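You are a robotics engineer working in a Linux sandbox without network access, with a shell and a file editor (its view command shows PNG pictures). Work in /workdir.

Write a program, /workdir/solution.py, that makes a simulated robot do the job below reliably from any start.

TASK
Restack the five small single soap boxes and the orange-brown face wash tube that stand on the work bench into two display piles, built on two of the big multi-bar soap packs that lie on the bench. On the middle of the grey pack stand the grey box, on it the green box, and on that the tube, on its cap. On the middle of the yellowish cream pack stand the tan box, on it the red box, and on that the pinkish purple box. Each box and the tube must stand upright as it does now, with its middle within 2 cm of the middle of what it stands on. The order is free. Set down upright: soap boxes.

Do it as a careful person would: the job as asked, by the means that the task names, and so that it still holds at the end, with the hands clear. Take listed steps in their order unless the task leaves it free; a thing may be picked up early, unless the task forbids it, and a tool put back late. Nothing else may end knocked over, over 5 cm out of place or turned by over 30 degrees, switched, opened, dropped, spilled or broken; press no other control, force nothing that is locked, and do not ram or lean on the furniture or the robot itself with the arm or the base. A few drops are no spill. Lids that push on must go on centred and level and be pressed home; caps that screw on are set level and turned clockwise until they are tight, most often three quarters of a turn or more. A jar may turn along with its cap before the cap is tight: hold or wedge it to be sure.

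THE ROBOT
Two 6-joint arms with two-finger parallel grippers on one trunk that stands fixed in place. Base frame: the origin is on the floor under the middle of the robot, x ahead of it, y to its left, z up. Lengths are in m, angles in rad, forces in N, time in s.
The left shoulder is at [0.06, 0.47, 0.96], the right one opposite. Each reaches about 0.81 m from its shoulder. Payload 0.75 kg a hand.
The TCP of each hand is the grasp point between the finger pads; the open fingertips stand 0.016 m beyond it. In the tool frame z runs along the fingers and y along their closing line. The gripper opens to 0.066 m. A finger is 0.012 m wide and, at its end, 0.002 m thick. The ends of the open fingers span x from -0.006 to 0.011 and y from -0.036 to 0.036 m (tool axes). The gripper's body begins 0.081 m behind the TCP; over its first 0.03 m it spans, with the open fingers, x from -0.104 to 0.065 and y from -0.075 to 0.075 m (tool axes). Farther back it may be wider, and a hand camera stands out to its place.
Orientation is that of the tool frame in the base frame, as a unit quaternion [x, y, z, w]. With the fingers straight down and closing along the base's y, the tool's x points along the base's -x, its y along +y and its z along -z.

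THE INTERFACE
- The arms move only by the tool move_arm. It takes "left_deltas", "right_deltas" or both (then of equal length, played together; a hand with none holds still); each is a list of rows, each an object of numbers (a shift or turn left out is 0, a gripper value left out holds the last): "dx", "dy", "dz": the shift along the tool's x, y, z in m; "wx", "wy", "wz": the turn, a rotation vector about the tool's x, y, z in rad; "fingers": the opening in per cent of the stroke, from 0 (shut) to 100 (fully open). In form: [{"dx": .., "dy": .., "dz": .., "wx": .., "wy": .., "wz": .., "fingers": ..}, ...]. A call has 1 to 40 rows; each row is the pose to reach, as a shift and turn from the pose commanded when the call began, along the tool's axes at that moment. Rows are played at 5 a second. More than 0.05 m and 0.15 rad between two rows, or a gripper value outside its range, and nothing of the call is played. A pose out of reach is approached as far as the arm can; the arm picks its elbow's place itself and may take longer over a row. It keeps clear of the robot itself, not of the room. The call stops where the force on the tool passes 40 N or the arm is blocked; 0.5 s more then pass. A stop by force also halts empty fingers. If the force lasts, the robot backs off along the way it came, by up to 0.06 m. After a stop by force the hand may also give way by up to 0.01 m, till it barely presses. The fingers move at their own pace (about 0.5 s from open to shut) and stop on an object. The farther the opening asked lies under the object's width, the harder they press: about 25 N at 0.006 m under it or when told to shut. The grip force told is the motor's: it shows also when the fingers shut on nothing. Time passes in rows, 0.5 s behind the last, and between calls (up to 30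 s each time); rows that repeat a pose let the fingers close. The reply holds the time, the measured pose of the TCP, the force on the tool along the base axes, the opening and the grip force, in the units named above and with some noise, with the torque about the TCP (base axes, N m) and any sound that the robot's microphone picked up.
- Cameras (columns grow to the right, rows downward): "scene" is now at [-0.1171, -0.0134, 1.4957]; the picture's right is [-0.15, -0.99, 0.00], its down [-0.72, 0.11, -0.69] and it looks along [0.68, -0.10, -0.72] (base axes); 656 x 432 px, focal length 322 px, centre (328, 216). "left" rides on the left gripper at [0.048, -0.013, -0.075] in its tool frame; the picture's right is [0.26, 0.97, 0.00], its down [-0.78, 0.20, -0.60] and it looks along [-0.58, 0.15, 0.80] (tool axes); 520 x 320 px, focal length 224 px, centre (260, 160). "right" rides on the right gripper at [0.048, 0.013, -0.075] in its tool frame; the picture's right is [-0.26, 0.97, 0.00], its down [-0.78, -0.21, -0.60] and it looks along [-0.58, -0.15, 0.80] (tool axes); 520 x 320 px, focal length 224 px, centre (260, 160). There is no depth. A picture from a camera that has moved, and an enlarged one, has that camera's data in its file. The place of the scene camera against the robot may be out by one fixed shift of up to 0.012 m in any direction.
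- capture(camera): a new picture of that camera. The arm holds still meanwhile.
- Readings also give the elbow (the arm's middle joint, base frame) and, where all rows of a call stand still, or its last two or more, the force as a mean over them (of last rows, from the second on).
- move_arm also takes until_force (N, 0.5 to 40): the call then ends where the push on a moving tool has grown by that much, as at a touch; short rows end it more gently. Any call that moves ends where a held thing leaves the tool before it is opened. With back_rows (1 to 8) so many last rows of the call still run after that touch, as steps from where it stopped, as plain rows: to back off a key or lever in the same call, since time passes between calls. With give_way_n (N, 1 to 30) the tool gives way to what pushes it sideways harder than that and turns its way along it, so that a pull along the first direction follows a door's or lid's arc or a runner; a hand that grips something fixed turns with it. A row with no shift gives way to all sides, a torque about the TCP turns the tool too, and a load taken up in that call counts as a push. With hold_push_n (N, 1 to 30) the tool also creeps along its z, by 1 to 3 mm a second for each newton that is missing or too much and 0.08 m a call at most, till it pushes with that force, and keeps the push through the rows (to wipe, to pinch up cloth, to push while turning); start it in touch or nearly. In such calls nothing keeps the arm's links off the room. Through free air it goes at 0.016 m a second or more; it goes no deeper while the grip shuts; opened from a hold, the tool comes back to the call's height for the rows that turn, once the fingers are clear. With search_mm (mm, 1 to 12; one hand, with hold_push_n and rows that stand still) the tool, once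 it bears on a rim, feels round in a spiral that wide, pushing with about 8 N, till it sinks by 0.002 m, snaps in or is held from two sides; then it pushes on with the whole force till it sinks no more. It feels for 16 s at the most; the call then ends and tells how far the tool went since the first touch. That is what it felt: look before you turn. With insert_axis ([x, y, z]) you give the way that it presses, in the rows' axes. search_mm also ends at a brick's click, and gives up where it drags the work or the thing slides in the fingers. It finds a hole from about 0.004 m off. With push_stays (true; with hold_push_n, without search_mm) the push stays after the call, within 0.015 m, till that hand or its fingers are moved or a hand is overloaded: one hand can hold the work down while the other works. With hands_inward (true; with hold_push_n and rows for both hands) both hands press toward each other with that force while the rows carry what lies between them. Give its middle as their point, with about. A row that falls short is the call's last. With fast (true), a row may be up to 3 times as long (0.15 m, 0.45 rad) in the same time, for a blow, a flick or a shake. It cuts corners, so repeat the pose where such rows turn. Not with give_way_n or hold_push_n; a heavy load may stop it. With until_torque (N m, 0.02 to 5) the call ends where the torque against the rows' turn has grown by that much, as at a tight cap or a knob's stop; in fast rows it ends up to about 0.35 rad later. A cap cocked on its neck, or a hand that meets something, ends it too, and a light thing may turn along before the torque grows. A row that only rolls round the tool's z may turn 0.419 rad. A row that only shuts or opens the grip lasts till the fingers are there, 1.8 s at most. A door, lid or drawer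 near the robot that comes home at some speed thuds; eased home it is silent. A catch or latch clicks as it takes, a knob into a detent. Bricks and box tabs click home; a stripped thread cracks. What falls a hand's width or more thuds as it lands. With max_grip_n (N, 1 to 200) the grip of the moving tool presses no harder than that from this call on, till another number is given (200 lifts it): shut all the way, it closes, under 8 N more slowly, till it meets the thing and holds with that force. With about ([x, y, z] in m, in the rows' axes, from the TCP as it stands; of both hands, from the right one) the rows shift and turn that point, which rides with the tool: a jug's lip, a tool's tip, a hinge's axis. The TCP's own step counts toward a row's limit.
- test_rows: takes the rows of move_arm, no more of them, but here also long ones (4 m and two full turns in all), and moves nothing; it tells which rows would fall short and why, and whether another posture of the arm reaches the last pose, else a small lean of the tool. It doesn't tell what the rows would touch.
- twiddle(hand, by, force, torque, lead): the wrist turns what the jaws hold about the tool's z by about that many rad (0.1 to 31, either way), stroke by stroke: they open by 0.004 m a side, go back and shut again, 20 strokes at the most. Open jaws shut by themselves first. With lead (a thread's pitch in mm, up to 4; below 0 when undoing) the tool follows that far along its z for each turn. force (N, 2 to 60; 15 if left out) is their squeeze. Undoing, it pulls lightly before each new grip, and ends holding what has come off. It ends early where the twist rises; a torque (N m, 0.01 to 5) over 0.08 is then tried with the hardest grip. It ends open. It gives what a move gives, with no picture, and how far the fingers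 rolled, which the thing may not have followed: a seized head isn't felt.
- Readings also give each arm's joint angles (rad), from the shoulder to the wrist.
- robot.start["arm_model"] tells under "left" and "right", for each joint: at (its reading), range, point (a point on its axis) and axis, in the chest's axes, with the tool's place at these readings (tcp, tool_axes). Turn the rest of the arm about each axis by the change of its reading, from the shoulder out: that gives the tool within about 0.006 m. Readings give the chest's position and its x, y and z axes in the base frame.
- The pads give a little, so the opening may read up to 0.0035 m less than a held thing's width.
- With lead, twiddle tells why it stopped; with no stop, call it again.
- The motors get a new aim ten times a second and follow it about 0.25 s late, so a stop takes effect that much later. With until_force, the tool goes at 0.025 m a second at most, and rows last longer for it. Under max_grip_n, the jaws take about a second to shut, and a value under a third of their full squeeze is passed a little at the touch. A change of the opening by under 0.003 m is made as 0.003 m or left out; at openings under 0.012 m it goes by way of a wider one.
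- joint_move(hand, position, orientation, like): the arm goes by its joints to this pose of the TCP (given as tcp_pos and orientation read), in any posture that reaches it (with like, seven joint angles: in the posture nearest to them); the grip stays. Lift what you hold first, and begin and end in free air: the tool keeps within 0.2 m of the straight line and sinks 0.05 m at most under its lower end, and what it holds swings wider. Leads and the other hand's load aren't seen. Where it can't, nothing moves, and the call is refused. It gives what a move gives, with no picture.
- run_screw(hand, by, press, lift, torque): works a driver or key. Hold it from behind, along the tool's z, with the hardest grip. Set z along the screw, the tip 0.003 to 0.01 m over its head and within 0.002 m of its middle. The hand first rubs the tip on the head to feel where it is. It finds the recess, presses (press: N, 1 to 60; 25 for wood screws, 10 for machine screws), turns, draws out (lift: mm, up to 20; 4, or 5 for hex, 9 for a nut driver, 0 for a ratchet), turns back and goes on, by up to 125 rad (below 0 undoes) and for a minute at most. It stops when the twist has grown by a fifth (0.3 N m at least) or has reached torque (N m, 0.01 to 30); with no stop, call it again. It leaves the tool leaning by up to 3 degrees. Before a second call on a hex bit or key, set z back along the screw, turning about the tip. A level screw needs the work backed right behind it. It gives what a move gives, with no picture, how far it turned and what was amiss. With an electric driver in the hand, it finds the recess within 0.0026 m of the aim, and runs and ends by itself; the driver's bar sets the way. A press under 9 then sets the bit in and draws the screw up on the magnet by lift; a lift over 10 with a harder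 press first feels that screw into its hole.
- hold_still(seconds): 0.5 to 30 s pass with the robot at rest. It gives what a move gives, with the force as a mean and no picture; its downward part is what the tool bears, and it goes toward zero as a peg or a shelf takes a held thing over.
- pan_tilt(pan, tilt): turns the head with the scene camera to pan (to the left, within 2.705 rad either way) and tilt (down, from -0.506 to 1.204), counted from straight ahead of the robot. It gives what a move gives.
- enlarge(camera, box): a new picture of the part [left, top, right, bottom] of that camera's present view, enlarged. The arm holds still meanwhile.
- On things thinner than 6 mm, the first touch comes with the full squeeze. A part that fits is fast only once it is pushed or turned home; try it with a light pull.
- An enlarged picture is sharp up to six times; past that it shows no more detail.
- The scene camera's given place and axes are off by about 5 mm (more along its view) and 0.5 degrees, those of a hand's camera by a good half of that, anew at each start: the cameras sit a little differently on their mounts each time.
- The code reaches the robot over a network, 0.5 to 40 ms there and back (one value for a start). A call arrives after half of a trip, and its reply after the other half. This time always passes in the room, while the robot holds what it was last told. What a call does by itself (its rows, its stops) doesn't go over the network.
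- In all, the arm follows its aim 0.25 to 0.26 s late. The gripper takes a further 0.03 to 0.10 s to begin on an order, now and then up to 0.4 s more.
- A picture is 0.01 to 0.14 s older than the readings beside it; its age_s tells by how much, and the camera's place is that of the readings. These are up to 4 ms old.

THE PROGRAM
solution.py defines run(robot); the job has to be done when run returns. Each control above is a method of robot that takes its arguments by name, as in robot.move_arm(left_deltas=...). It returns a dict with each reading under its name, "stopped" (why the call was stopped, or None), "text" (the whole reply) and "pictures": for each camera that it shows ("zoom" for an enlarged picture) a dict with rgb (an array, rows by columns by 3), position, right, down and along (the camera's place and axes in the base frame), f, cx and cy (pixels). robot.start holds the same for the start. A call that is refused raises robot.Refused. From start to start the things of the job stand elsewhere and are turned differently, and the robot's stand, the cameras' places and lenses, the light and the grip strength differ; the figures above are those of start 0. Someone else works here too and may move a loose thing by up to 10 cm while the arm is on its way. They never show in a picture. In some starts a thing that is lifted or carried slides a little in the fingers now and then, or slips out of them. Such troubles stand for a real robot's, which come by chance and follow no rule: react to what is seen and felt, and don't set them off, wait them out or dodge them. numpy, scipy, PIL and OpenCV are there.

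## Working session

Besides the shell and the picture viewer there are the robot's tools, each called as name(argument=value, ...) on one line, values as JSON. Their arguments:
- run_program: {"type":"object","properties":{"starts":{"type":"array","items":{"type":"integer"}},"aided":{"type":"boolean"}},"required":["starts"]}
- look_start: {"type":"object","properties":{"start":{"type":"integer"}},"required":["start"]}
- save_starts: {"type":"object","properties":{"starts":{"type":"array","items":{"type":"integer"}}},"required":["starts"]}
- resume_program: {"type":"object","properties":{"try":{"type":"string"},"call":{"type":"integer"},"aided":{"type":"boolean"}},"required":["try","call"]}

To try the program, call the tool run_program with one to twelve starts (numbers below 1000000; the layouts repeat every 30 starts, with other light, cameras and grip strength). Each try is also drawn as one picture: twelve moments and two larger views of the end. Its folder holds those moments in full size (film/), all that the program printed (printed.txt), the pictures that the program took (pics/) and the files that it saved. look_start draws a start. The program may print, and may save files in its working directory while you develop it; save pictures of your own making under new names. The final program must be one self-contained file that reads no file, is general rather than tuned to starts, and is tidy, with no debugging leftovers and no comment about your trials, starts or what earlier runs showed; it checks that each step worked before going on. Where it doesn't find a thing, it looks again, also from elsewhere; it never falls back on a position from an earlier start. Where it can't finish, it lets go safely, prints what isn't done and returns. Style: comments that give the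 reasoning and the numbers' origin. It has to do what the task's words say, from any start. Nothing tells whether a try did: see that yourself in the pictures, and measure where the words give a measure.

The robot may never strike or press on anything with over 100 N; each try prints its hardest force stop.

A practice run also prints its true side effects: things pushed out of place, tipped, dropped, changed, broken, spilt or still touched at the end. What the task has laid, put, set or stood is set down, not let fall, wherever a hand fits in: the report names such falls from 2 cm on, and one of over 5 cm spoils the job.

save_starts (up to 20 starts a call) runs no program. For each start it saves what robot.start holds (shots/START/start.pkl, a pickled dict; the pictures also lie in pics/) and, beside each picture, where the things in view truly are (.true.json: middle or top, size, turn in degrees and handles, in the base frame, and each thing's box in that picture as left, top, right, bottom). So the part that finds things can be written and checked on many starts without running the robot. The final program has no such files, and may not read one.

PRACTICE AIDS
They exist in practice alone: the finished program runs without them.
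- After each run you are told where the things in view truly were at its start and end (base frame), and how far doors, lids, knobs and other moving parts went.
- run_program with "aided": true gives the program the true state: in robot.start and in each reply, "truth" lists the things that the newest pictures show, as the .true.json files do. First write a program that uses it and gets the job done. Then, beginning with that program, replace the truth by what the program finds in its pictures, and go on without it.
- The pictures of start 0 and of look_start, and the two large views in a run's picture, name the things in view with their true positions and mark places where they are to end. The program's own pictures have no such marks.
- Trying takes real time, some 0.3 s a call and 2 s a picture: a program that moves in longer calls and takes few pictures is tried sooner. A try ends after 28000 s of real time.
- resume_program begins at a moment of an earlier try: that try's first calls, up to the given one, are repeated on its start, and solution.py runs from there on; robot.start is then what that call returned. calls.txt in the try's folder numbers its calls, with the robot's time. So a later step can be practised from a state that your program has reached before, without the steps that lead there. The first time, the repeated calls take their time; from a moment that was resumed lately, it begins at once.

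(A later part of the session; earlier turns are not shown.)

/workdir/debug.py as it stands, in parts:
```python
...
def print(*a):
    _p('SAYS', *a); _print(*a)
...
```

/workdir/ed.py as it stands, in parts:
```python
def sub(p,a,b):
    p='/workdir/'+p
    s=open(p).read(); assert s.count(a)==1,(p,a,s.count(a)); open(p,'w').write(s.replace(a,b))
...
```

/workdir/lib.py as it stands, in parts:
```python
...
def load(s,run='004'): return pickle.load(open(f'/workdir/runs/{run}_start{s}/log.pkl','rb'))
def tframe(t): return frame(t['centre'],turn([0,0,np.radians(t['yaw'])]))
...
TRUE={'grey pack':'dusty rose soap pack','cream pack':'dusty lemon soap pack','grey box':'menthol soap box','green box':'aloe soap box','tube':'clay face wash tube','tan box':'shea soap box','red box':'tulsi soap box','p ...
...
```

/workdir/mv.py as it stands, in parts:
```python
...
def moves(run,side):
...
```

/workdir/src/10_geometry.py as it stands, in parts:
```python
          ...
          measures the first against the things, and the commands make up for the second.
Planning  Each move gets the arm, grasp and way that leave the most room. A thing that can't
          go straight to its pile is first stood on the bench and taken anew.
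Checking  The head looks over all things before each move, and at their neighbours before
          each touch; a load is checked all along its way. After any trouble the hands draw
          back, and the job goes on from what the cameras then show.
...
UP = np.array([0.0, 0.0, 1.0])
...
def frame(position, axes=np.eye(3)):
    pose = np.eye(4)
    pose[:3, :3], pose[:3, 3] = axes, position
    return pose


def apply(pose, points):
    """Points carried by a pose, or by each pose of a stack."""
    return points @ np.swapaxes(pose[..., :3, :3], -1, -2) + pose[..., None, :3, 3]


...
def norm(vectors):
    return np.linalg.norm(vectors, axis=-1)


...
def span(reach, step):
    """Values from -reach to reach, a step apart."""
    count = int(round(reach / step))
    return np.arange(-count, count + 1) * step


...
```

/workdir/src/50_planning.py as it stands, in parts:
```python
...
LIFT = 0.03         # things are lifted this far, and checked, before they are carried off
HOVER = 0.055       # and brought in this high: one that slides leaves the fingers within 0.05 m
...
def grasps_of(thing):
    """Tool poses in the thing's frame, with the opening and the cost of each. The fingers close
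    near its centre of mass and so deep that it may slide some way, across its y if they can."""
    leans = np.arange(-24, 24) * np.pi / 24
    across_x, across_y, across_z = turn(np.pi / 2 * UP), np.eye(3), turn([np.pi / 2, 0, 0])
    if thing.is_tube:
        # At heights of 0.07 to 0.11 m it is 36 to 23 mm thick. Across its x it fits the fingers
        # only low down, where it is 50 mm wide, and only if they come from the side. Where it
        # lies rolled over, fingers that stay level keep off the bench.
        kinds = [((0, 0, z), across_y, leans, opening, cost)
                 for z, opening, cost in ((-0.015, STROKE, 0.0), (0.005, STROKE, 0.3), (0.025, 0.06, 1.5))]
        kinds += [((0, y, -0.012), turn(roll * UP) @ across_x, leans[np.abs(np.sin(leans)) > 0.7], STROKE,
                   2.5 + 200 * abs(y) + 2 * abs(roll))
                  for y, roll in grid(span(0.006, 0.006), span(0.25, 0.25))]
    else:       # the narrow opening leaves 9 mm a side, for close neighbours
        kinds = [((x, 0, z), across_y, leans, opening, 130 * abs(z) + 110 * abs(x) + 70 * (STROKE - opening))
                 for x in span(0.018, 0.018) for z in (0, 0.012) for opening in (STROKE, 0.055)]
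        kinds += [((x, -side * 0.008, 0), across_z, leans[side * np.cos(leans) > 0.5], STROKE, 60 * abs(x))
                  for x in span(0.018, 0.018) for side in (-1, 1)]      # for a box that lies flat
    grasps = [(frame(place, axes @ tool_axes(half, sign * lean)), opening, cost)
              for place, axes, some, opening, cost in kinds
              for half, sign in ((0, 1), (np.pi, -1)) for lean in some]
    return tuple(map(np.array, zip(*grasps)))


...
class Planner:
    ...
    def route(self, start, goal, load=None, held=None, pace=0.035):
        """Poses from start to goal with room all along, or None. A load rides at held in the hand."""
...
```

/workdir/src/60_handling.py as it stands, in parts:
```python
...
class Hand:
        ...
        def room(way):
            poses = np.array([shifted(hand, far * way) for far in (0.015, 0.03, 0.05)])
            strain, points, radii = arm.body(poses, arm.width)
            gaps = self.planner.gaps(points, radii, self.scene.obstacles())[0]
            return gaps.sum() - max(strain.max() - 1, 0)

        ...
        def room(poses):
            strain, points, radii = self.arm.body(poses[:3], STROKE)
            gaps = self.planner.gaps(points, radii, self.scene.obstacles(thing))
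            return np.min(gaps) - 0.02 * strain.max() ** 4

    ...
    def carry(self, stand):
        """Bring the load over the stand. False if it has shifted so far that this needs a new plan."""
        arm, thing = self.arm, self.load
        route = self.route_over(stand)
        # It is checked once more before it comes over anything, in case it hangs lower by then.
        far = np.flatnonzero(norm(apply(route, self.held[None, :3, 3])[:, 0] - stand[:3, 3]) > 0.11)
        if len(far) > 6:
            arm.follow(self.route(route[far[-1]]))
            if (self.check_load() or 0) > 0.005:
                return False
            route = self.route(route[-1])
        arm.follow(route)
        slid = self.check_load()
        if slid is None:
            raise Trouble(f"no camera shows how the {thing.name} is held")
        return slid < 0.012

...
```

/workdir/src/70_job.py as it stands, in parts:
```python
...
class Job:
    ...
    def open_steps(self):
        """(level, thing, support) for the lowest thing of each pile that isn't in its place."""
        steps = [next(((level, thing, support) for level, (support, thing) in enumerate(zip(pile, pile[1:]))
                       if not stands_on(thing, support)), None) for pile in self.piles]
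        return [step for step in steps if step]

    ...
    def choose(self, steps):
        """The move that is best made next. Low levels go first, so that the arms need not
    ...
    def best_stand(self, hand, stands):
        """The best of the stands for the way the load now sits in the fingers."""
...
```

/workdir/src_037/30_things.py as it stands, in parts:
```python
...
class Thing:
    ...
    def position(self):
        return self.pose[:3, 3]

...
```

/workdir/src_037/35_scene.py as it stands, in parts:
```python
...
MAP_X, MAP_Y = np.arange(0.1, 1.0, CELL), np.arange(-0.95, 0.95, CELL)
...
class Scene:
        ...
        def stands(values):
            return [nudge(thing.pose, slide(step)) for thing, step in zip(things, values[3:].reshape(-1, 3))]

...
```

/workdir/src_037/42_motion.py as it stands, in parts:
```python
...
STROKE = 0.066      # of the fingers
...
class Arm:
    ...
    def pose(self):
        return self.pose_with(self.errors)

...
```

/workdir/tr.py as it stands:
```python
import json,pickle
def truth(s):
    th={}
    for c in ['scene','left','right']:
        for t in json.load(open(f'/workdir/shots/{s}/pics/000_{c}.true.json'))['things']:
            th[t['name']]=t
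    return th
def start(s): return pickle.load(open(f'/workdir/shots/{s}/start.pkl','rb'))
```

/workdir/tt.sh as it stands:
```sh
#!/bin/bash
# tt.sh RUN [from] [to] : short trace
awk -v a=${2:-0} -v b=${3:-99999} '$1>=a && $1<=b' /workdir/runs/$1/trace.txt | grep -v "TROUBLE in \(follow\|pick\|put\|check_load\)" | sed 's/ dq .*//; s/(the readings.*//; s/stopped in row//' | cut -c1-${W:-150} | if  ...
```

```bash
cd /workdir && grep -n "CORNER\|DANGL\|ABANDON\|PICK\|!!" runs/038_start14/trace.txt | head -60; grep -n "CORNER\|DANGL\|ABANDON\|PICK\|!!" runs/037_start14/trace.txt | head -40
```

```text
10: 68  84.1 PICK left grey box lean 30 head -90 [ 0.  0. 12.] 0.066
15: 83 103.9 CORNER [ 0.1 30.5 31.4]
18: 87 110.0     CAMS DANGLING b0.47 a50 e[-11.   8.   5.] b0.38 a89 e[-9.  7.  1.]
21: 89 110.0     CAMS DANGLING b0.60 a52 e[-6.  5.  0.] b0.39 a89 e[-9.  6.  1.]
22: 90 121.1 ABANDON [ 490.6  360.3 1008.6]
29:142 170.9 PICK left grey box lean 15 head 121 [0. 0. 0.] 0.066
47:195 251.3 PICK left green box lean 38 head -90 [0. 0. 0.] 0.066
52:209 268.2 CORNER [-0.  31.5 42.5]
55:213 273.5     CAMS DANGLING b0.27 a46 e[-5. 18. -2.] b0.33 a74 e[-7. 22.  1.]
58:215 273.5     CAMS DANGLING b0.14 a43 e[-4. 14.  2.] b0.33 a74 e[-8. 23.  1.]
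59:216 287.7 ABANDON [489.5 360.3 994.4]
67:263 344.1 PICK left green box lean 15 head -59 [18.  0.  0.] 0.066
84:318 406.5 PICK right red box lean 15 head 90 [-18.   0.   0.] 0.066
89:333 422.6 CORNER [  0.3 -11.   45.8]
103:371 469.2 PICK right tan box lean 23 head 90 [-18.   0.  12.] 0.055
109:388 485.3 !! truth: cream pack moved [0.483, -0.113, 0.878] -> [0.57, -0.118, 0.878] yaw -84.0->-88.0 tilt 0
111:389 485.3     CAMS DANGLING b1.04 a17 e[5. 5. 1.] b0.40 a100 e[2. 1. 1.]
114:391 485.3     CAMS DANGLING b0.98 a17 e[5. 6. 1.] b0.07 a105 e[ 3.  6. -6.]
115:392 498.7 ABANDON [ 385.1 -290.3 1010.6]
124:428 537.3 PICK right tan box lean 23 head 30 [-18.   0.   0.] 0.066
141:483 595.6 PICK right red box lean 38 head -120 [0. 0. 0.] 0.066
158:543 653.7 PICK right purple box lean 53 head 90 [0. 0. 0.] 0.066
175:600 706.1 PICK left tube lean 75 head -59 [0. 0. 5.] 0.066
9: 55  82.2 PICK right red box lean 15 head 90 [-18.   0.  12.] 0.055
25: 92 120.0 !! truth: red box moved [0.321, -0.181, 0.882] -> [0.32, -0.183, 0.915] yaw 90.0->90.0 tilt 0
27: 95 127.3 !! truth: red box moved [0.32, -0.183, 0.915] -> [0.408, -0.262, 0.896] yaw 90.0->-156.0 tilt 91
30: 98 135.9 !! truth: red box moved [0.408, -0.262, 0.896] -> [0.489, -0.206, 0.896] yaw -156.0->-138.0 tilt 91
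37:125 164.7 PICK left green box lean 15 head -90 [ 0.  0. 12.] 0.055
43:140 182.1 !! stopped stopped in row 15 (left hand): the held thing left the tool; the commanded pose is now the measured one
47:159 200.2 !! truth: tan box moved [0.372, -0.119, 0.882] -> [0.367, -0.06, 0.882] yaw 90.0->66.0 tilt 0
48:159 200.2 !! truth: red box moved [0.492, -0.203, 0.895] -> [0.307, -0.117, 0.921] yaw -141.0->-5.0 tilt 85
58:190 231.0 !! truth: grey box moved [0.399, 0.17, 0.882] -> [0.436, 0.17, 0.882] yaw 90.0->89.0 tilt 0
65:214 243.7 !! truth: red box moved [0.308, -0.113, 0.921] -> [0.344, -0.403, 0.902] yaw -1.0->18.0 tilt 88
68:217 248.5 !! truth: red box moved [0.344, -0.404, 0.902] -> [0.355, -0.494, 0.895] yaw 18.0->-139.0 tilt 90
96:313 327.7 !! truth: grey box moved [0.436, 0.17, 0.882] -> [0.44, 0.194, 0.882] yaw 89.0->87.0 tilt 0
97:313 327.7 !! truth: grey pack moved [0.491, 0.131, 0.879] -> [0.494, 0.13, 0.879] yaw -10.0->-9.0 tilt 0
104:330 347.8 PICK right tan box lean 23 head 65 [ 0.  0. 12.] 0.055
```

```bash
cd /workdir && W=170 ./tt.sh 038_start14 360 430; python t56.py | tail -70
```

```text
367 455.4 plan tan box -> tan box 10.2 48
371 469.2   sight tan box [-0.0 -0.3 0.5|-0.0 0.0 0.1] tan x1.08/33 greex0.82/57 creak0.77/61 greyk0.11/26 greyx0.75/57
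371 469.2 PICK right tan box lean 23 head 90 [-18.   0.  12.] 0.055
375 472.6   sight tan box [-0.1 0.1 0.1|0.0 0.0 -0.0] tan x1.22/57
378 475.6   sight tan box [0.1 0.1 0.0|0.0 0.0 -0.0] tan x1.19/57
380 477.4   sight tan box [0.1 0.1 0.1|0.0 -0.0 -0.0] tan x1.07/55
383 478.8   load [-0.4 -1.2 0.3|-0.1 -0.1 -0.1] b1.10 a55 w36.3 err [ 0.8 -0.5 -0.4] tilt 0/0.1
386 481.1   load [-0.1 0.3 0.0|0.0 0.0 -0.0] b1.08 a55 w36.3 err [ 0.2  0.2 -0.1] tilt 0/0.5
388 485.3 !! truth: cream pack moved [0.483, -0.113, 0.878] -> [0.57, -0.118, 0.878] yaw -84.0->-88.0 tilt 0
389 485.3     CAMS DANGLING b1.04 a17 e[5. 5. 1.] b0.40 a100 e[2. 1. 1.]
389 485.3 SAYS Trouble: the tan box is no longer firm in the fingers.
391 485.3     CAMS DANGLING b0.98 a17 e[5. 6. 1.] b0.07 a105 e[ 3.  6. -6.]
392 498.7 ABANDON [ 385.1 -290.3 1010.6]
407 513.4   letgo [0.0 0.0 0.0|0.0 0.0 0.0]
409 517.3   abandoned [ 361.  -303.8 1041.3]
414 521.4   still tan box b0.00 a114 r0.00 err [64.4 33.5 20.9] tilt 0/1.8
417 521.4   still cream pack b0.09 a119 r0.09 err [-88.2   5.8  -0.5] tilt 0/0.0
423 521.4   find cream pack 1.77 known err [-0.2  1.2 -0.5] tilt 0/0.0 [0.571, -0.118, 0.878] 0
425 521.4   find tan box 1.55 known err [ 1.4  0.2 -0.3] tilt 0/0.0 [0.337, -0.325, 0.882] 0
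425 521.4 plan tan box -> tan box 8.6 48
428 537.3   sight tan box [-0.8 0.3 -0.7|0.1 0.2 0.0] tan x1.19/33 red x1.24/48 purpx0.94/45 creak0.56/118
428 537.3 PICK right tan box lean 23 head 30 [-18.   0.   0.] 0.066
011_start11 ('box', 0.0, 12.0) lean 15 check 3  dt 4.8 slid 0 swing 0 trueTilt 4
011_start11 ('box', 0.0, 0.0) lean 30 check 3  dt 7.4 slid 9 swing -3 trueTilt 4
011_start14 ('box', 0.0, 12.0) lean 15 check 3  dt 4.0 OUT
011_start17 ('box', 0.0, 0.0) lean 45 check 2  dt 2.3 slid 24 swing -0 trueTilt 0
011_start17 ('tube', 0.0, 15.0) lean 82 check 2  dt 1.9 slid 23 swing 0 trueTilt 1
011_start2 ('box', 0.0, 12.0) lean 38 check 3  dt 5.0 slid 12 swing -5 trueTilt 4
012_start11 ('tube', 0.0, 5.0) lean 75 check 3  dt 8.9 slid 8 swing -2 trueTilt 1
012_start17 ('box', 0.0, 0.0) lean 45 check 2  dt 1.8 slid 7 swing -1 trueTilt 0
012_start17 ('tube', 0.0, 5.0) lean 75 check 2  dt 2.4 slid 35 swing -1 trueTilt 1
012_start17 ('tube', 0.0, 5.0) lean 75 check 2  dt 2.1 slid 33 swing 2 trueTilt 1
012_start2 ('box', 0.0, 12.0) lean 38 check 3  dt 5.0 OUT
012_start2 ('box', 0.0, 0.0) lean 15 check 2  dt 2.0 slid 33 swing -0 trueTilt 0
012_start2 ('box', 0.0, 0.0) lean 15 check 2  dt 2.5 slid 29 swing -0 trueTilt 0
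012_start3 ('box', 0.0, 0.0) lean 45 check 4  dt 7.9 slid 22 swing -2 trueTilt 0
012_start3 ('box', 0.0, 0.0) lean 52 check 2  dt 1.9 slid 31 swing 1 trueTilt 0
013_start31 ('tube', 0.0, 12.0) lean 15 check 3  dt 10.2 slid 11 swing 6 trueTilt 8
013_start31 ('tube', 0.0, 12.0) lean 15 check 3  dt 8.6 slid 13 swing -1 trueTilt 5
013_start39 ('tube', 0.0, 12.0) lean 15 check 4  dt 15.4 slid 13 swing -1 trueTilt 3
014_start39 ('tube', 0.0, 12.0) lean 13 check 4  dt 15.5 slid 20 swing -12 trueTilt 4
015_start36 ('box', 0.0, 12.0) lean 23 check 3  dt 4.6 OUT
015_start42 ('box', 0.0, 0.0) lean 15 check 2  dt 29.1 slid 0 swing 0 trueTilt 42
016_start36 ('box', 0.0, 0.0) lean 15 check 3  dt 5.6 slid 7 swing 0 trueTilt 0
016_start36 ('tube', 0.0, 5.0) lean 68 check 2  dt 3.2 slid 0 swing 0 trueTilt 1
016_start36 ('box', 0.0, 0.0) lean 52 check 3  dt 4.2 OUT
016_start36 ('box', 0.0, 0.0) lean 15 check 3  dt 9.6 slid 10 swing 2 trueTilt 3
016_start36 ('tube', 0.0, 12.0) lean 13 check 3  dt 16.0 slid 8 swing -3 trueTilt 6
016_start44 ('box', 0.0, 0.0) lean 15 check 6 put dt 21.6 slid 7 swing 2 trueTilt 1
016_start44 ('box', 0.0, 0.0) lean 23 check 4  dt 10.3 slid 10 swing -1 trueTilt 1
018_start47 ('box', 0.0, 0.0) lean 45 check 2  dt 2.5 slid 27 swing 3 trueTilt 0
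018_start47 ('tube', 0.0, 15.0) lean 83 check 3  dt 9.9 slid 11 swing 1 trueTilt 2
019_start78 ('tube', 0.0, 5.0) lean 68 check 2  dt 2.5 slid 18 swing -0 trueTilt 1
020_start84 ('box', 0.0, 0.0) lean 53 check 3  dt 9.3 slid 10 swing -7 trueTilt 6
020_start85 ('box', 0.0, 0.0) lean 15 check 4  dt 9.5 slid 7 swing 1 trueTilt 1
021_start94 ('box', 0.0, 0.0) lean 30 check 3  dt 5.3 OUT
022_start97 ('tube', 0.0, 12.0) lean 19 check 2  dt 2.6 OUT
022_start97 ('tube', 0.0, 12.0) lean 19 check 3  dt 6.8 slid 8 swing 1 trueTilt 28
023_start101 ('tube', 0.0, 12.0) lean 14 check 2  dt 2.4 OUT
023_start101 ('tube', 0.0, 12.0) lean 13 check 2  dt 2.8 OUT
023_start92 ('box', 0.0, 12.0) lean 15 check 2  dt 2.4 slid 21 swing 1 trueTilt 0
024_start84 ('box', 0.0, 12.0) lean 53 check 2  dt 2.4 slid 26 swing -1 trueTilt 0
024_start84 ('box', 0.0, 0.0) lean 53 check 2  dt 1.9 slid 21 swing -6 trueTilt 0
024_start93 ('box', 0.0, 0.0) lean 15 check 2  dt 2.4 slid 24 swing -0 trueTilt 0
025_start112 ('box', 0.0, 12.0) lean 60 check 3  dt 4.8 slid 32 swing -0 trueTilt 0
026_start126 ('box', 0.0, 0.0) lean 45 check 2  dt 1.9 slid 1 swing -1 trueTilt 0
026_start129 ('box', 0.0, 0.0) lean 30 check 2  dt 2.4 slid 35 swing 0 trueTilt 0
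026_start131 ('box', 18.0, 12.0) lean 60 check 2  dt 2.3 slid 18 swing -2 trueTilt 0
027_start142 ('box', 18.0, 12.0) lean 68 check 2  dt 2.7 OUT
027_start144 ('box', 0.0, 0.0) lean 38 check 3  dt 8.2 slid 7 swing -5 trueTilt 5
032_start171 ('box', 0.0, 0.0) lean 15 check 2  dt 1.9 slid 22 swing 0 trueTilt 0
032_start171 ('box', 0.0, 0.0) lean 30 check 5 put dt 14.5 slid 8 swing -3 trueTilt 2
032_start171 ('box', 0.0, 0.0) lean 15 check 3  dt 14.0 slid 10 swing 0 trueTilt 1
033_start171 ('box', 0.0, 12.0) lean 60 check 4  dt 9.9 slid 16 swing -5 trueTilt 4
033_start175 ('box', 0.0, 0.0) lean 15 check 3  dt 4.7 OUT
034_start177 ('box', 0.0, 0.0) lean 53 check 2  dt 2.2 slid 21 swing -2 trueTilt 0
034_start178 ('box', 0.0, 0.0) lean 15 check 4  dt 18.9 slid 7 swing -0 trueTilt 1
035_start14 ('box', 0.0, 0.0) lean 30 check 3  dt 16.1 slid 11 swing -4 trueTilt 3
035_start14 ('box', 0.0, 0.0) lean 30 check 3  dt 17.0 slid 14 swing 2 trueTilt 8
036_start176 ('box', 18.0, 0.0) lean 8 check 2  dt 3.2 slid 23 swing -2 trueTilt 2
036_start176 ('box', 0.0, 0.0) lean 45 check 2  dt 2.9 slid 22 swing 0 trueTilt 1
037_start14 ('box', 18.0, 12.0) lean 15 check 2  dt 2.8 slid 18 swing -0 trueTilt 0
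037_start14 ('box', 0.0, 12.0) lean 15 check 3  dt 7.2 OUT
037_start3 ('box', 18.0, 0.0) lean 23 check 5  dt 2.5 slid 23 swing 9 trueTilt 10
038_start14 ('box', 18.0, 12.0) lean 23 check 3  dt 6.5 DANGLING
038_start176 ('box', 0.0, 0.0) lean 30 check 2  dt 2.3 slid 20 swing -1 trueTilt 0
038_start5 ('box', 0.0, 12.0) lean 38 check 2  dt 2.3 slid 23 swing 0 trueTilt 1
117 43
Counter({('box', 0.0, 0.0): 406, ('box', 0.0, 12.0): 134, ('box', 18.0, 0.0): 67, ('box', 18.0, 12.0): 55, ('tube', 0.0, 5.0): 54, ('tube', 0.0, 12.0): 50, ('tube', 0.0, 15.0): 35, ('tube', 0.0, 25.0): 17})
Counter({('box', 0.0, 0.0): 32, ('box', 0.0, 12.0): 11, ('tube', 0.0, 12.0): 9, ('tube', 0.0, 5.0): 5, ('box', 18.0, 12.0): 4, ('tube', 0.0, 15.0): 2, ('box', 18.0, 0.0): 2})
```

```bash
cd /workdir && cat replay.py | head -60; cat t12.py | head -50
```

```text
# replays a logged run call by call (arguments ignored) and stops at a given call
import sys,os,pickle,cv2,numpy as np
class Stop(BaseException): pass
class Replay:
    class Refused(Exception): pass
    def __init__(s,run,until):
        s.L,s.start=pickle.load(open(f'/workdir/runs/{run}/log.pkl','rb'));s.n=0;s.until=until
    def __getattr__(s,k):
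        def f(**kw):
            if s.n>=s.until: raise Stop()
            k0,kw0,d=s.L[s.n];s.n+=1
            if k0!=k: raise Stop('diverged at %d: %s for %s'%(s.n,k,k0))
            d=dict(d)
            if d.get('pictures'): d['pictures']={c:dict(p,rgb=cv2.imdecode(p['rgb'],1)) for c,p in d['pictures'].items()}
            return d
        return f
# offline planning on all layouts
from t10 import *
from tr import truth,start
import os,sys
def clutter(s):
    f=f'pics/clut{s}.pkl'
    if not os.path.exists(f):
        S=Scene(Fake(load(s)),[]);S.aim_head();S.first_survey();pickle.dump((S.clutter.astype(np.float32),S.on_bench,S.walls,S.plain.pose),open(f,'wb'))
    return pickle.load(open(f,'rb'))
class R:
    Refused=KeyError
def world(s):
    r=R();r.start=start(s);J=Job(r);S=J.scene;T=truth(s)
    S.clutter,S.on_bench,S.walls,p=clutter(min(s,11));S.plain=R();S.plain.eye=p[:3,3]
    for n,t in S.things.items(): t.pose=tframe(T[TRUE[n]])
    if s>11:
        S.clutter=S.clutter*0+1;S.walls=(-.72,.7);S.on_bench=((MAP_X[:,None]>min(t.position[0] for t in S.things.values())-.05)&(np.abs(MAP_Y)<.7)).astype(np.uint8)
    return J
def simulate(J):
    S=J.scene;out=[]
    for h in J.hands:
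        h.true_up=lambda:0;h.cur=h.home;h.arm.width=.037
        def look(th,hd,ln=.4,h=h):
            V=h.planner.viewpoint(th.position,hd,.4,.11,th);h.bad='' if h.planner.route(h.home,V) is not None else 'A';h.cur=V;return True
        def pick(th,g,o,h=h):
            if h.planner.route(h.cur,th.pose@g@frame((0,0,-BACK))) is None: h.bad+='B'
        h.look_at=look;h.pick=pick
    for k in range(14):
        st=J.open_steps()
        if not st: return out
        try: p=J.fetch(st)
        except Trouble as e: return out+[str(e)]
        h,th=p.hand,p.thing;c=h.planner.costs(th,p.stands[0],(p.grasp[None],np.array([p.opening]),0),S.placed(th),True)[:,0]+p.stands[1];stand=p.stands[0][c.argmin()]
        H0=th.pose@p.grasp;H1=stand@p.grasp
        if h.planner.route(frame(LIFT*UP)@H0,frame(HOVER*UP)@H1,th,np.linalg.inv(p.grasp)) is None: h.bad+='C'
        th.pose=stand;J.tried=[]
        if h.planner.route(H1@frame((0,0,-BACK)),h.home) is None: h.bad+='D'
        out.append('%s %s%s%3d %4.1f%s'%(th.name[:4],h.arm.side[0],'>' if len(p.stands[0])==48 else '_',np.degrees(np.arcsin(-H0[2,0])),p.cost,h.bad))
    return out+['LOOP']
if __name__=='__main__':
  for s in (map(int,sys.argv[1:]) if sys.argv[1:] else range(30)):
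    t0=time.time();print('%2d'%s,'|'.join(simulate(world(s))),'%.0fs'%(time.time()-t0))
```

```bash
cd /workdir && cat t10.py | head -30; cat tr.py; ls pics/clut*; grep -n "def \|^class " src/35_scene.py; sed -n 1,75p src/35_scene.py
```

```text
# survey against stored pictures: zooms are cut from the stored close-ups
from lib import *
import time,sys
CAM=pickle.load(open('cam2.pkl','rb'));np.set_printoptions(suppress=True,linewidth=200,precision=1)
class Fake:
    def __init__(s,L): s.L=L
    def pan_tilt(s,**k):pass
    def hold_still(s,**k):pass
    def capture(s,**k):return s.L[2][1]
    def enlarge(s,camera,box):
        c=s.L[2][1]['pictures']['scene'];k=656/(box[2]-box[0]);o=dict(c,f=c['f']*k,cx=(c['cx']-box[0])*k,cy=(c['cy']-box[1])*k)
        out=np.zeros((432,656,3),np.uint8)
        for p in [c]+[r['pictures']['zoom'] for t,r,_ in s.L if t=='tile' or (t.startswith('obj') and k>3)]:
            a=o['f']/p['f'];M=np.array([[a,0,o['cx']-.5-a*(p['cx']-.5)],[0,a,o['cy']-.5-a*(p['cy']-.5)]])
            cv2.warpAffine(p['rgb'],M,(656,432),out,cv2.INTER_CUBIC,cv2.BORDER_TRANSPARENT)
        return {'pictures':{'zoom':dict(o,rgb=out)}}
if __name__=='__main__':
  ims=[];SC={}
  for s in range(12):
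    L=load(s);TR={t['name']:t for t in L[2][1]['truth']};S=Scene(Fake(L),[]);t0=time.time();S.aim_head();S.first_survey()
    C=CAM[s]@np.linalg.inv(S.plain.pose)
    E=np.array([(C@t.pose-tframe(TR[TRUE[n]]))[:3,3]*1e3 if t.pose is not None else [999]*3 for n,t in S.things.items()])
    print(s,'err z',E[:,2].mean().round(1),'tilt %.2f'%np.degrees(tilt(C)),'max',np.abs(E-E.mean(0)).max().round(1),np.round(S.walls,2).tolist(),'%.0fs'%(time.time()-t0))
    h=(S.clutter<0).sum(2);im=np.dstack([np.clip(h*20,0,255),S.on_bench*60+150*np.any([distance_to(t,p,CELLS[:,:,2])<0 for t,p in S.placed()],0),S.was_bare*80]).astype(np.uint8)[::-1,::-1];ims.append(im.copy())
  mont(ims,'pics/a.png',4,2.5)
import json,pickle
def truth(s):
    th={}
    for c in ['scene','left','right']:
        for t in json.load(open(f'/workdir/shots/{s}/pics/000_{c}.true.json'))['things']:
            th[t['name']]=t
    return th
def start(s): return pickle.load(open(f'/workdir/shots/{s}/start.pkl','rb'))
pics/clut0.pkl
pics/clut1.pkl
pics/clut10.pkl
pics/clut11.pkl
pics/clut2.pkl
pics/clut3.pkl
pics/clut4.pkl
pics/clut5.pkl
pics/clut6.pkl
pics/clut7.pkl
pics/clut8.pkl
pics/clut9.pkl
11:class Scene:
14:    def __init__(self, robot, arms):
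22:    def placed(self, but=None):
26:    def obstacles(self, but=None):
31:    def missing(self):
34:    def view(self, picture):
40:    def aim_head(self):
45:    def enlarged(self, middle, width):
51:    def close_up(self, thing, pose, margin=0.02):
58:    def overview(self):
71:    def map_bench(self, view):
87:    def map_clutter(self, view):
112:    def carve(self, view, scale):
121:    def set_clutter(self, filled):
127:    def look_up(self, table, points):
132:    def bench_places(self):
136:    def haunts(self, thing, view, closer):
149:    def find(self, thing, haunts, closer):
164:    def find_again(self, thing, view, closer):
179:    def study(self, view, thing):
189:    def calibrate(self, views):
195:        def moved(values):      # the bench as seen from the given pose of the camera
198:        def stands(values):
215:    def first_survey(self):
230:    def still_there(self, thing):
240:    def check_near(self, point, reach, but=None):
249:    def refresh(self, but=None):
# ---------------------------------------------------------------- the bench as the head sees it

HEAD_TILT = 0.8                         # centres the reachable part of the bench
CELL = 0.01
MAP_X, MAP_Y = np.arange(0.1, 1.0, CELL), np.arange(-0.95, 0.95, CELL)
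CELLS = grid(MAP_X, MAP_Y, BENCH_Z + np.arange(30) * CELL).reshape(len(MAP_X), len(MAP_Y), -1, 3)
MID_BENCH = np.array([0.47, 0.0, BENCH_Z])
FOUND = 0.78    # score for outline, colours and print: true finds reach 0.8 to 1.8, look-alikes 0.5 to 0.75


class Scene:
    """Where the job's things are, what else is on the bench, and the pictures that tell."""

    def __init__(self, robot, arms):
        self.robot, self.arms = robot, arms
        self.things = job_things()
        self.correction = np.eye(4)     # of the scene camera's given pose
        self.white = self.plain = self.on_bench = None
        self.filled = self.clutter = self.was_bare = None
        self.walls = BENCH_Y

    def placed(self, but=None):
        return [(thing, thing.pose) for thing in self.things.values()
                if thing.pose is not None and thing is not but]

    def obstacles(self, but=None):
        """As placed, but a thing that is not found may still be where it was last."""
        return self.placed(but) + [(thing, thing.last) for thing in self.missing()
                                   if thing.last is not None and thing is not but]

    def missing(self):
        return [thing for thing in self.things.values() if thing.pose is None]

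    def view(self, picture):
        view = View(picture, self.correction, self.white)
        for arm in self.arms:
            arm.mask_in(view)
        return view

    def aim_head(self):
        self.robot.pan_tilt(pan=0.0, tilt=HEAD_TILT)
        self.robot.hold_still(seconds=0.5)
        self.plain = self.view(self.robot.capture(camera="scene")["pictures"]["scene"])

    def enlarged(self, middle, width):
        size = np.array([width, width * self.plain.size[1] / self.plain.size[0]])
        corner = np.round(np.clip(middle - size / 2, 0, self.plain.size - size))
        box = np.r_[corner, corner + np.round(size)]
        return self.robot.enlarge(camera="scene", box=[int(side) for side in box])["pictures"]["zoom"]

    def close_up(self, thing, pose, margin=0.02):
        """The thing and margin around it, enlarged by up to six times."""
        pixels = self.plain.project(apply(pose, thing.shape.corners))
        size = np.ptp(pixels, axis=0) + 2 * margin * self.plain.scale(pose[:3, 3])
        width = max(110, int(size[0]), int(size[1] * self.plain.size[0] / self.plain.size[1]))
        return self.view(self.enlarged((pixels.min(0) + pixels.max(0)) / 2, width))

    def overview(self):
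        """A strip across the whole bench, joined from three enlargements."""
        row = self.plain.project(MID_BENCH + 0.02 * UP)[1]
        tiles = [self.enlarged(np.array([column, row]), 287) for column in (143.5, 325.5, 507.5)]
        lefts = [int(round(tiles[0]["cx"] - tile["cx"])) for tile in tiles]
        height, width = tiles[0]["rgb"].shape[:2]
        strip = np.zeros((height, lefts[-1] + width, 3), np.uint8)
        for left, tile in zip(lefts, tiles):
            strip[:, left:left + width] = tile["rgb"]
        view = self.view(dict(tiles[0], rgb=strip))
        self.white = view.white
        return view

    def map_bench(self, view):
        """The bench's outline is the hull of the bare patches that reach into the work area."""
        pixels = view.project(CELLS[:, :, 0])
        bare = sample(view.bare(view.scale(MID_BENCH)), pixels) * view.holds(pixels)
        patches = cv2.morphologyEx(bare, cv2.MORPH_OPEN, square(3))
```

```bash
cd /workdir && cat > t57.py <<'EOF'
# offline planning on all layouts, current API
from t10 import *
from tr import truth,start
import os,sys
class R:
    Refused=KeyError
def world(s):
    r=R();r.start=start(s);J=Job(r);S=J.scene;T=truth(s)
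    c,S.on_bench,S.walls,p=pickle.load(open(f'pics/clut{min(s,11)}.pkl','rb'));S.clutter=c;S.plain=R();S.plain.eye=p[:3,3]
    for n,t in S.things.items(): t.pose=tframe(T[TRUE[n]])
    if s>11:
        S.clutter=S.clutter*0+1;S.walls=(-.72,.7);S.on_bench=((MAP_X[:,None]>min(t.position[0] for t in S.things.values())-.05)&(np.abs(MAP_Y)<.7)).astype(np.uint8)
    return J
def simulate(J):
    S=J.scene;out=[]
    for h in J.hands: h.arm.width=.037
    for k in range(14):
        st=J.open_steps()
        if not st: return out
        p=J.choose(st)
        if not np.isfinite(p.cost): return out+['NONE']
        h,th=p.hand,p.thing;h.load=th;h.held=np.linalg.inv(p.grasp);bad=''
        stand=J.best_stand(h,p.stands);H0=th.pose@p.grasp;H1=stand@p.grasp
        rt=h.planner.route(frame(LIFT*UP)@H0,frame(HOVER*UP)@H1,th,h.held)
        if rt is None: bad+='C'
        h.load=None;th.pose=stand;J.moves[th]+=1
        g=np.abs(p.grasp[:3,3])*1e3
        out.append('%s %s%s%s %.0f%s'%(th.name[:3],h.arm.side[0],'>' if len(p.stands[0])==48 else '_','' if th.is_tube else ' '+('X' if g[0]>5 else '')+('z' if g[2]>5 else ''),p.cost,bad))
    return out+['LOOP']
if __name__=='__main__':
  A=[]
  for s in (map(int,sys.argv[1:]) if sys.argv[1:] else range(30)):
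    t0=time.time();o=simulate(world(s));A+=o;print('%2d'%s,'|'.join(o),'%.0fs'%(time.time()-t0),flush=True)
  print(len(A),'Xz',sum('Xz' in a for a in A),'X',sum('X ' in a for a in A),'z',sum(' z' in a for a in A))
EOF
export OMP_NUM_THREADS=1 OPENBLAS_NUM_THREADS=1; timeout 560 python t57.py
```

```text
 0 tan r> z 6|red r>  8|pur r>  5|gre l> z 9|gre l>  2|tub l> 4 27s
 1 gre l>  2|tan r> z 2|gre l>  3|red r> z 4|pur r>  1|tub l> 2 4s
 2 tan r>  6|gre l> z 9|gre l>  1|red r_  6|red r>  1|pur r_  11|pur r>  1|tub l> 4 35s
 3 gre l>  2|gre l>  5|tan r_  8|tan r> z 3|red r> z 5|pur r_ Xz 31|pur r> Xz 7|tub l> 3 23s
 4 gre l>  3|tan r> z 2|gre l>  1|red r>  6|pur r>  1|tub l> 4 4s
 5 gre r> z 2|tan r>  1|gre r> Xz 5|red r>  1|pur r>  1|tub l> 2 7s
 6 gre l> z 2|tan l> X 5|gre l>  1|red r>  1|pur r>  1|tub l> 1 5s
 7 gre r>  5|tan r>  2|gre l>  2|red r>  1|pur r>  1|tub l> 1 7s
 8 gre l>  5|tan r> z 2|red r>  6|pur r>  6|gre l_  7|gre l>  3|tub l> 5 23s
 9 gre l> z 3|tan r>  2|gre l>  1|red r>  1|pur r> Xz 10|tub l> 3 15s
10 gre l>  1|tan r> z 3|gre l>  1|red r>  1|pur r_ X 12|pur r>  1|tub l> 1 14s
11 gre l>  2|tan r>  4|gre l>  1|red r>  2|pur r> Xz 16|tub l> 1 13s
12 gre l>  2|tan r>  2|gre l>  1|red r>  1|pur r>  2|tub l> 1 5s
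13 gre l>  1|tan l> z 4|gre l>  1|red r> z 4|pur r> Xz 6|tub l> 1 3s
14 gre l> z 2|gre l>  5|red r_ X 18|tan r> Xz 10|red r>  1|pur r>  1|tub l> 2 28s
15 gre l>  2|tan r>  2|gre l>  1|red r>  1|pur r>  2|tub l> 1 6s
16 gre l> z 6|tan r>  2|gre l>  1|red r>  0|pur r>  1|tub l> 1 6s
17 tan r>  6|red r>  5|pur r>  7|tub l_ 15|gre l> z 5|gre l> X 7|tub l> 8 61s
18 gre l>  2|tan l>  3|gre l>  1|red r>  3|pur r>  2|tub l> 2 6s
19 gre l>  2|tan r> z 2|gre l>  1|red r>  3|pur r>  2|tub l> 1 6s
20 gre l> z 6|gre l>  5|tan r_  6|tan r>  2|red r>  1|pur r>  2|tub l> 1 28s
21 gre l>  2|gre l>  6|tan r_  6|tan r>  2|red r>  2|pur r>  3|tub l> 3 17s
22 gre l>  2|tan l> z 5|gre l>  1|red r> Xz 9|pur r> Xz 11|tub l> 3 14s
23 gre l> X 4|tan r>  1|gre l>  1|red r> z 7|pur r>  1|tub l> 1 8s
24 gre l>  2|tan r> Xz 4|gre l> X 5|red r>  0|pur r>  1|tub l> 1 3s
25 gre l>  1|tan l>  2|gre l>  0|red r>  3|pur r>  2|tub l> 1 5s
26 gre l>  2|tan r>  4|red r>  6|pur r>  5|gre l_ Xz 11|gre l>  1|tub l> 3 11s
27 gre l> z 5|tan r>  2|red r>  5|pur r>  5|gre l>  6|tub l> 1 3s
28 gre l> z 2|tan l>  2|gre l>  0|red r> X 6|pur r>  2|tub l> 3 4s
29 gre l>  2|tan r>  2|gre l>  1|red r>  1|pur r>  1|tub l> 1 6s
191 Xz 11 X 7 z 24
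```

```bash
cd /workdir && cp -r src src_038 && python - <<'EOF'
from ed import *
sub('src/50_planning.py','''    else:       # the narrow opening leaves 9 mm a side, for close neighbours
        kinds = [((x, 0, z), across_y, leans, opening, 130 * abs(z) + 110 * abs(x) + 70 * (STROKE - opening))
                 for x in span(0.018, 0.018) for z in (0, 0.012) for opening in (STROKE, 0.055)]
''','''    else:
        # Held both high and off its middle, a box that slides swings down by a corner.
        # The narrow opening leaves 9 mm a side, for close neighbours.
        kinds = [((side * x, 0, z), across_y, leans, opening, cost + 70 * (STROKE - opening))
                 for x, z, cost in ((0, 0, 0), (0, 0.012, 2), (0.018, 0, 3), (0.018, 0.012, 14))
                 for side in (-1, 1)[x == 0:] for opening in (STROKE, 0.055)]
''')
EOF
export OMP_NUM_THREADS=1 OPENBLAS_NUM_THREADS=1; (timeout 560 python t57.py $(seq 0 14) > a.txt &  timeout 560 python t57.py $(seq 15 29) > b.txt; wait); cat a.txt b.txt
```

```text
 0 tan r>  7|red r>  8|pur r>  5|gre l> z 10|gre l>  2|tub l> 4 26s
 1 gre l>  2|tan r>  2|gre l>  3|red r> z 4|pur r>  1|tub l> 2 4s
 2 tan r>  6|gre l> z 9|gre l>  1|red r_  6|red r>  1|pur r_  11|pur r>  1|tub l> 4 36s
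 3 gre l>  2|gre l>  5|tan r_  8|tan r> z 4|red r> z 6|pur r_  36|pur r> z 8|tub l> 3 28s
 4 gre l>  3|tan r>  3|gre l>  1|red r>  6|pur r>  1|tub l> 4 4s
 5 gre r> z 2|tan r>  1|gre r>  5|red r>  1|pur r>  1|tub l> 2 6s
 6 gre l>  3|gre l>  5|tan l> X 6|red r>  1|pur r>  1|tub l> 1 4s
 7 gre r>  5|tan r>  2|gre l>  2|red r>  1|pur r>  1|tub l> 1 7s
 8 gre l>  5|tan r>  2|red r>  6|pur r>  6|gre l_  7|gre l>  3|tub l> 5 19s
 9 gre l> z 3|tan r>  2|gre l>  1|red r>  1|pur r> X 12|tub l> 3 11s
10 gre l>  1|tan r> z 3|gre l>  1|red r>  1|pur r_ X 13|pur r>  1|tub l> 1 12s
11 gre l>  2|tan r>  4|gre l>  1|red r>  2|pur r> X 17|tub l> 1 13s
12 gre l>  2|tan r>  2|gre l>  1|red r>  1|pur r>  2|tub l> 1 5s
13 gre l>  1|tan l> z 4|gre l>  1|red r> z 5|pur r> X 8|tub l> 1 10s
14 gre l>  3|gre l>  5|red r_ X 29|tan r> Xz 20|red r>  1|pur r>  1|tub l> 2 27s
97 Xz 1 X 6 z 11
15 gre l>  2|tan r>  2|gre l>  1|red r>  1|pur r>  2|tub l> 1 6s
16 gre l>  6|tan r>  2|gre l>  1|red r>  0|pur r>  1|tub l> 1 6s
17 tan r>  6|red r>  5|pur r>  7|tub l_ 15|gre l> z 6|gre l> X 8|tub l> 8 58s
18 gre l>  2|tan l>  3|gre l>  1|red r>  3|pur r>  2|tub l> 2 6s
19 gre l>  2|tan r> z 2|gre l>  1|red r>  3|pur r>  2|tub l> 1 6s
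20 gre l>  6|gre l>  5|tan r_  6|tan r>  2|red r>  1|pur r>  2|tub l> 1 25s
21 gre l>  2|gre l>  6|tan r_  6|tan r>  2|red r>  2|pur r>  3|tub l> 3 21s
22 gre l>  2|gre l>  5|tan l> z 5|red r> z 10|pur r> Xz 22|tub l> 3 15s
23 gre l> X 5|tan r>  1|gre l>  1|red r> z 8|pur r>  1|tub l> 1 11s
24 gre l>  2|tan r>  5|red r>  5|pur r>  5|gre l>  5|tub l> 1 5s
25 gre l>  1|tan l>  2|gre l>  0|red r>  3|pur r>  2|tub l> 1 7s
26 gre l>  2|tan r>  4|red r>  6|pur r>  5|tub l_ 10|gre l>  1|tub l> 1 22s
27 gre l> z 5|tan r>  2|red r>  5|pur r>  5|gre l>  6|tub l> 1 5s
28 gre l>  3|tan l>  2|gre l>  0|red r>  7|pur r>  2|tub l> 3 12s
29 gre l>  2|tan r>  2|gre l>  1|red r>  1|pur r>  1|tub l> 1 5s
94 Xz 1 X 2 z 6
```

```bash
cd /workdir && python - <<'EOF'
from ed import *
sub('src/60_handling.py','''        far = np.flatnonzero(norm(apply(route, self.held[None, :3, 3])[:, 0] - stand[:3, 3]) > 0.11)
        if len(far) > 6:
''','''        apart = norm((route @ self.held)[:, :2, 3] - stand[:2, 3])
        far = np.flatnonzero(apart > min(0.11, apart[0] - 0.005))
        if len(far) > 4 and apart[0] > 0.03:
''')
sub('src/50_planning.py','''        kinds = [((side * x, 0, z), across_y, leans, opening, cost + 70 * (STROKE - opening))
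                 for x, z, cost in ((0, 0, 0), (0, 0.012, 2), (0.018, 0, 3), (0.018, 0.012, 14))
                 for side in (-1, 1)[x == 0:] for opening in (STROKE, 0.055)]
''','''        kinds = [((x, 0, z), across_y, leans, opening, cost + 70 * (STROKE - opening))
                 for z, costs in ((0, (3, 0, 3)), (0.012, (14, 2, 14)))
                 for x, cost in zip(span(0.018, 0.018), costs) for opening in (STROKE, 0.055)]
''')
sub('src/10_geometry.py','''Planning  Each move gets the arm, grasp and way that leave the most room. A thing that can't
          go straight to its pile is first stood on the bench and taken anew.
''','''Planning  Each move gets the arm, grasp and way that leave the most room. A thing that can't
          go straight to its pile is first stood on the bench and taken anew; one that has
          fallen where no grasp fits is shoved free.
''')
EOF
grep -n "def span" -A4 src/10_geometry.py; ./build.sh x; python unused.py
```

```text
112:def span(reach, step):
113-    """Values from -reach to reach, a step apart."""
114-    count = int(round(reach / step))
115-    return np.arange(-count, count + 1) * step
116-
2386 lines
unused def _case
unused def _keep
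_ev unused {'view', 'b', 'a'}
_surveyed unused {'r', 'b'}
_keep unused {'b'}
```

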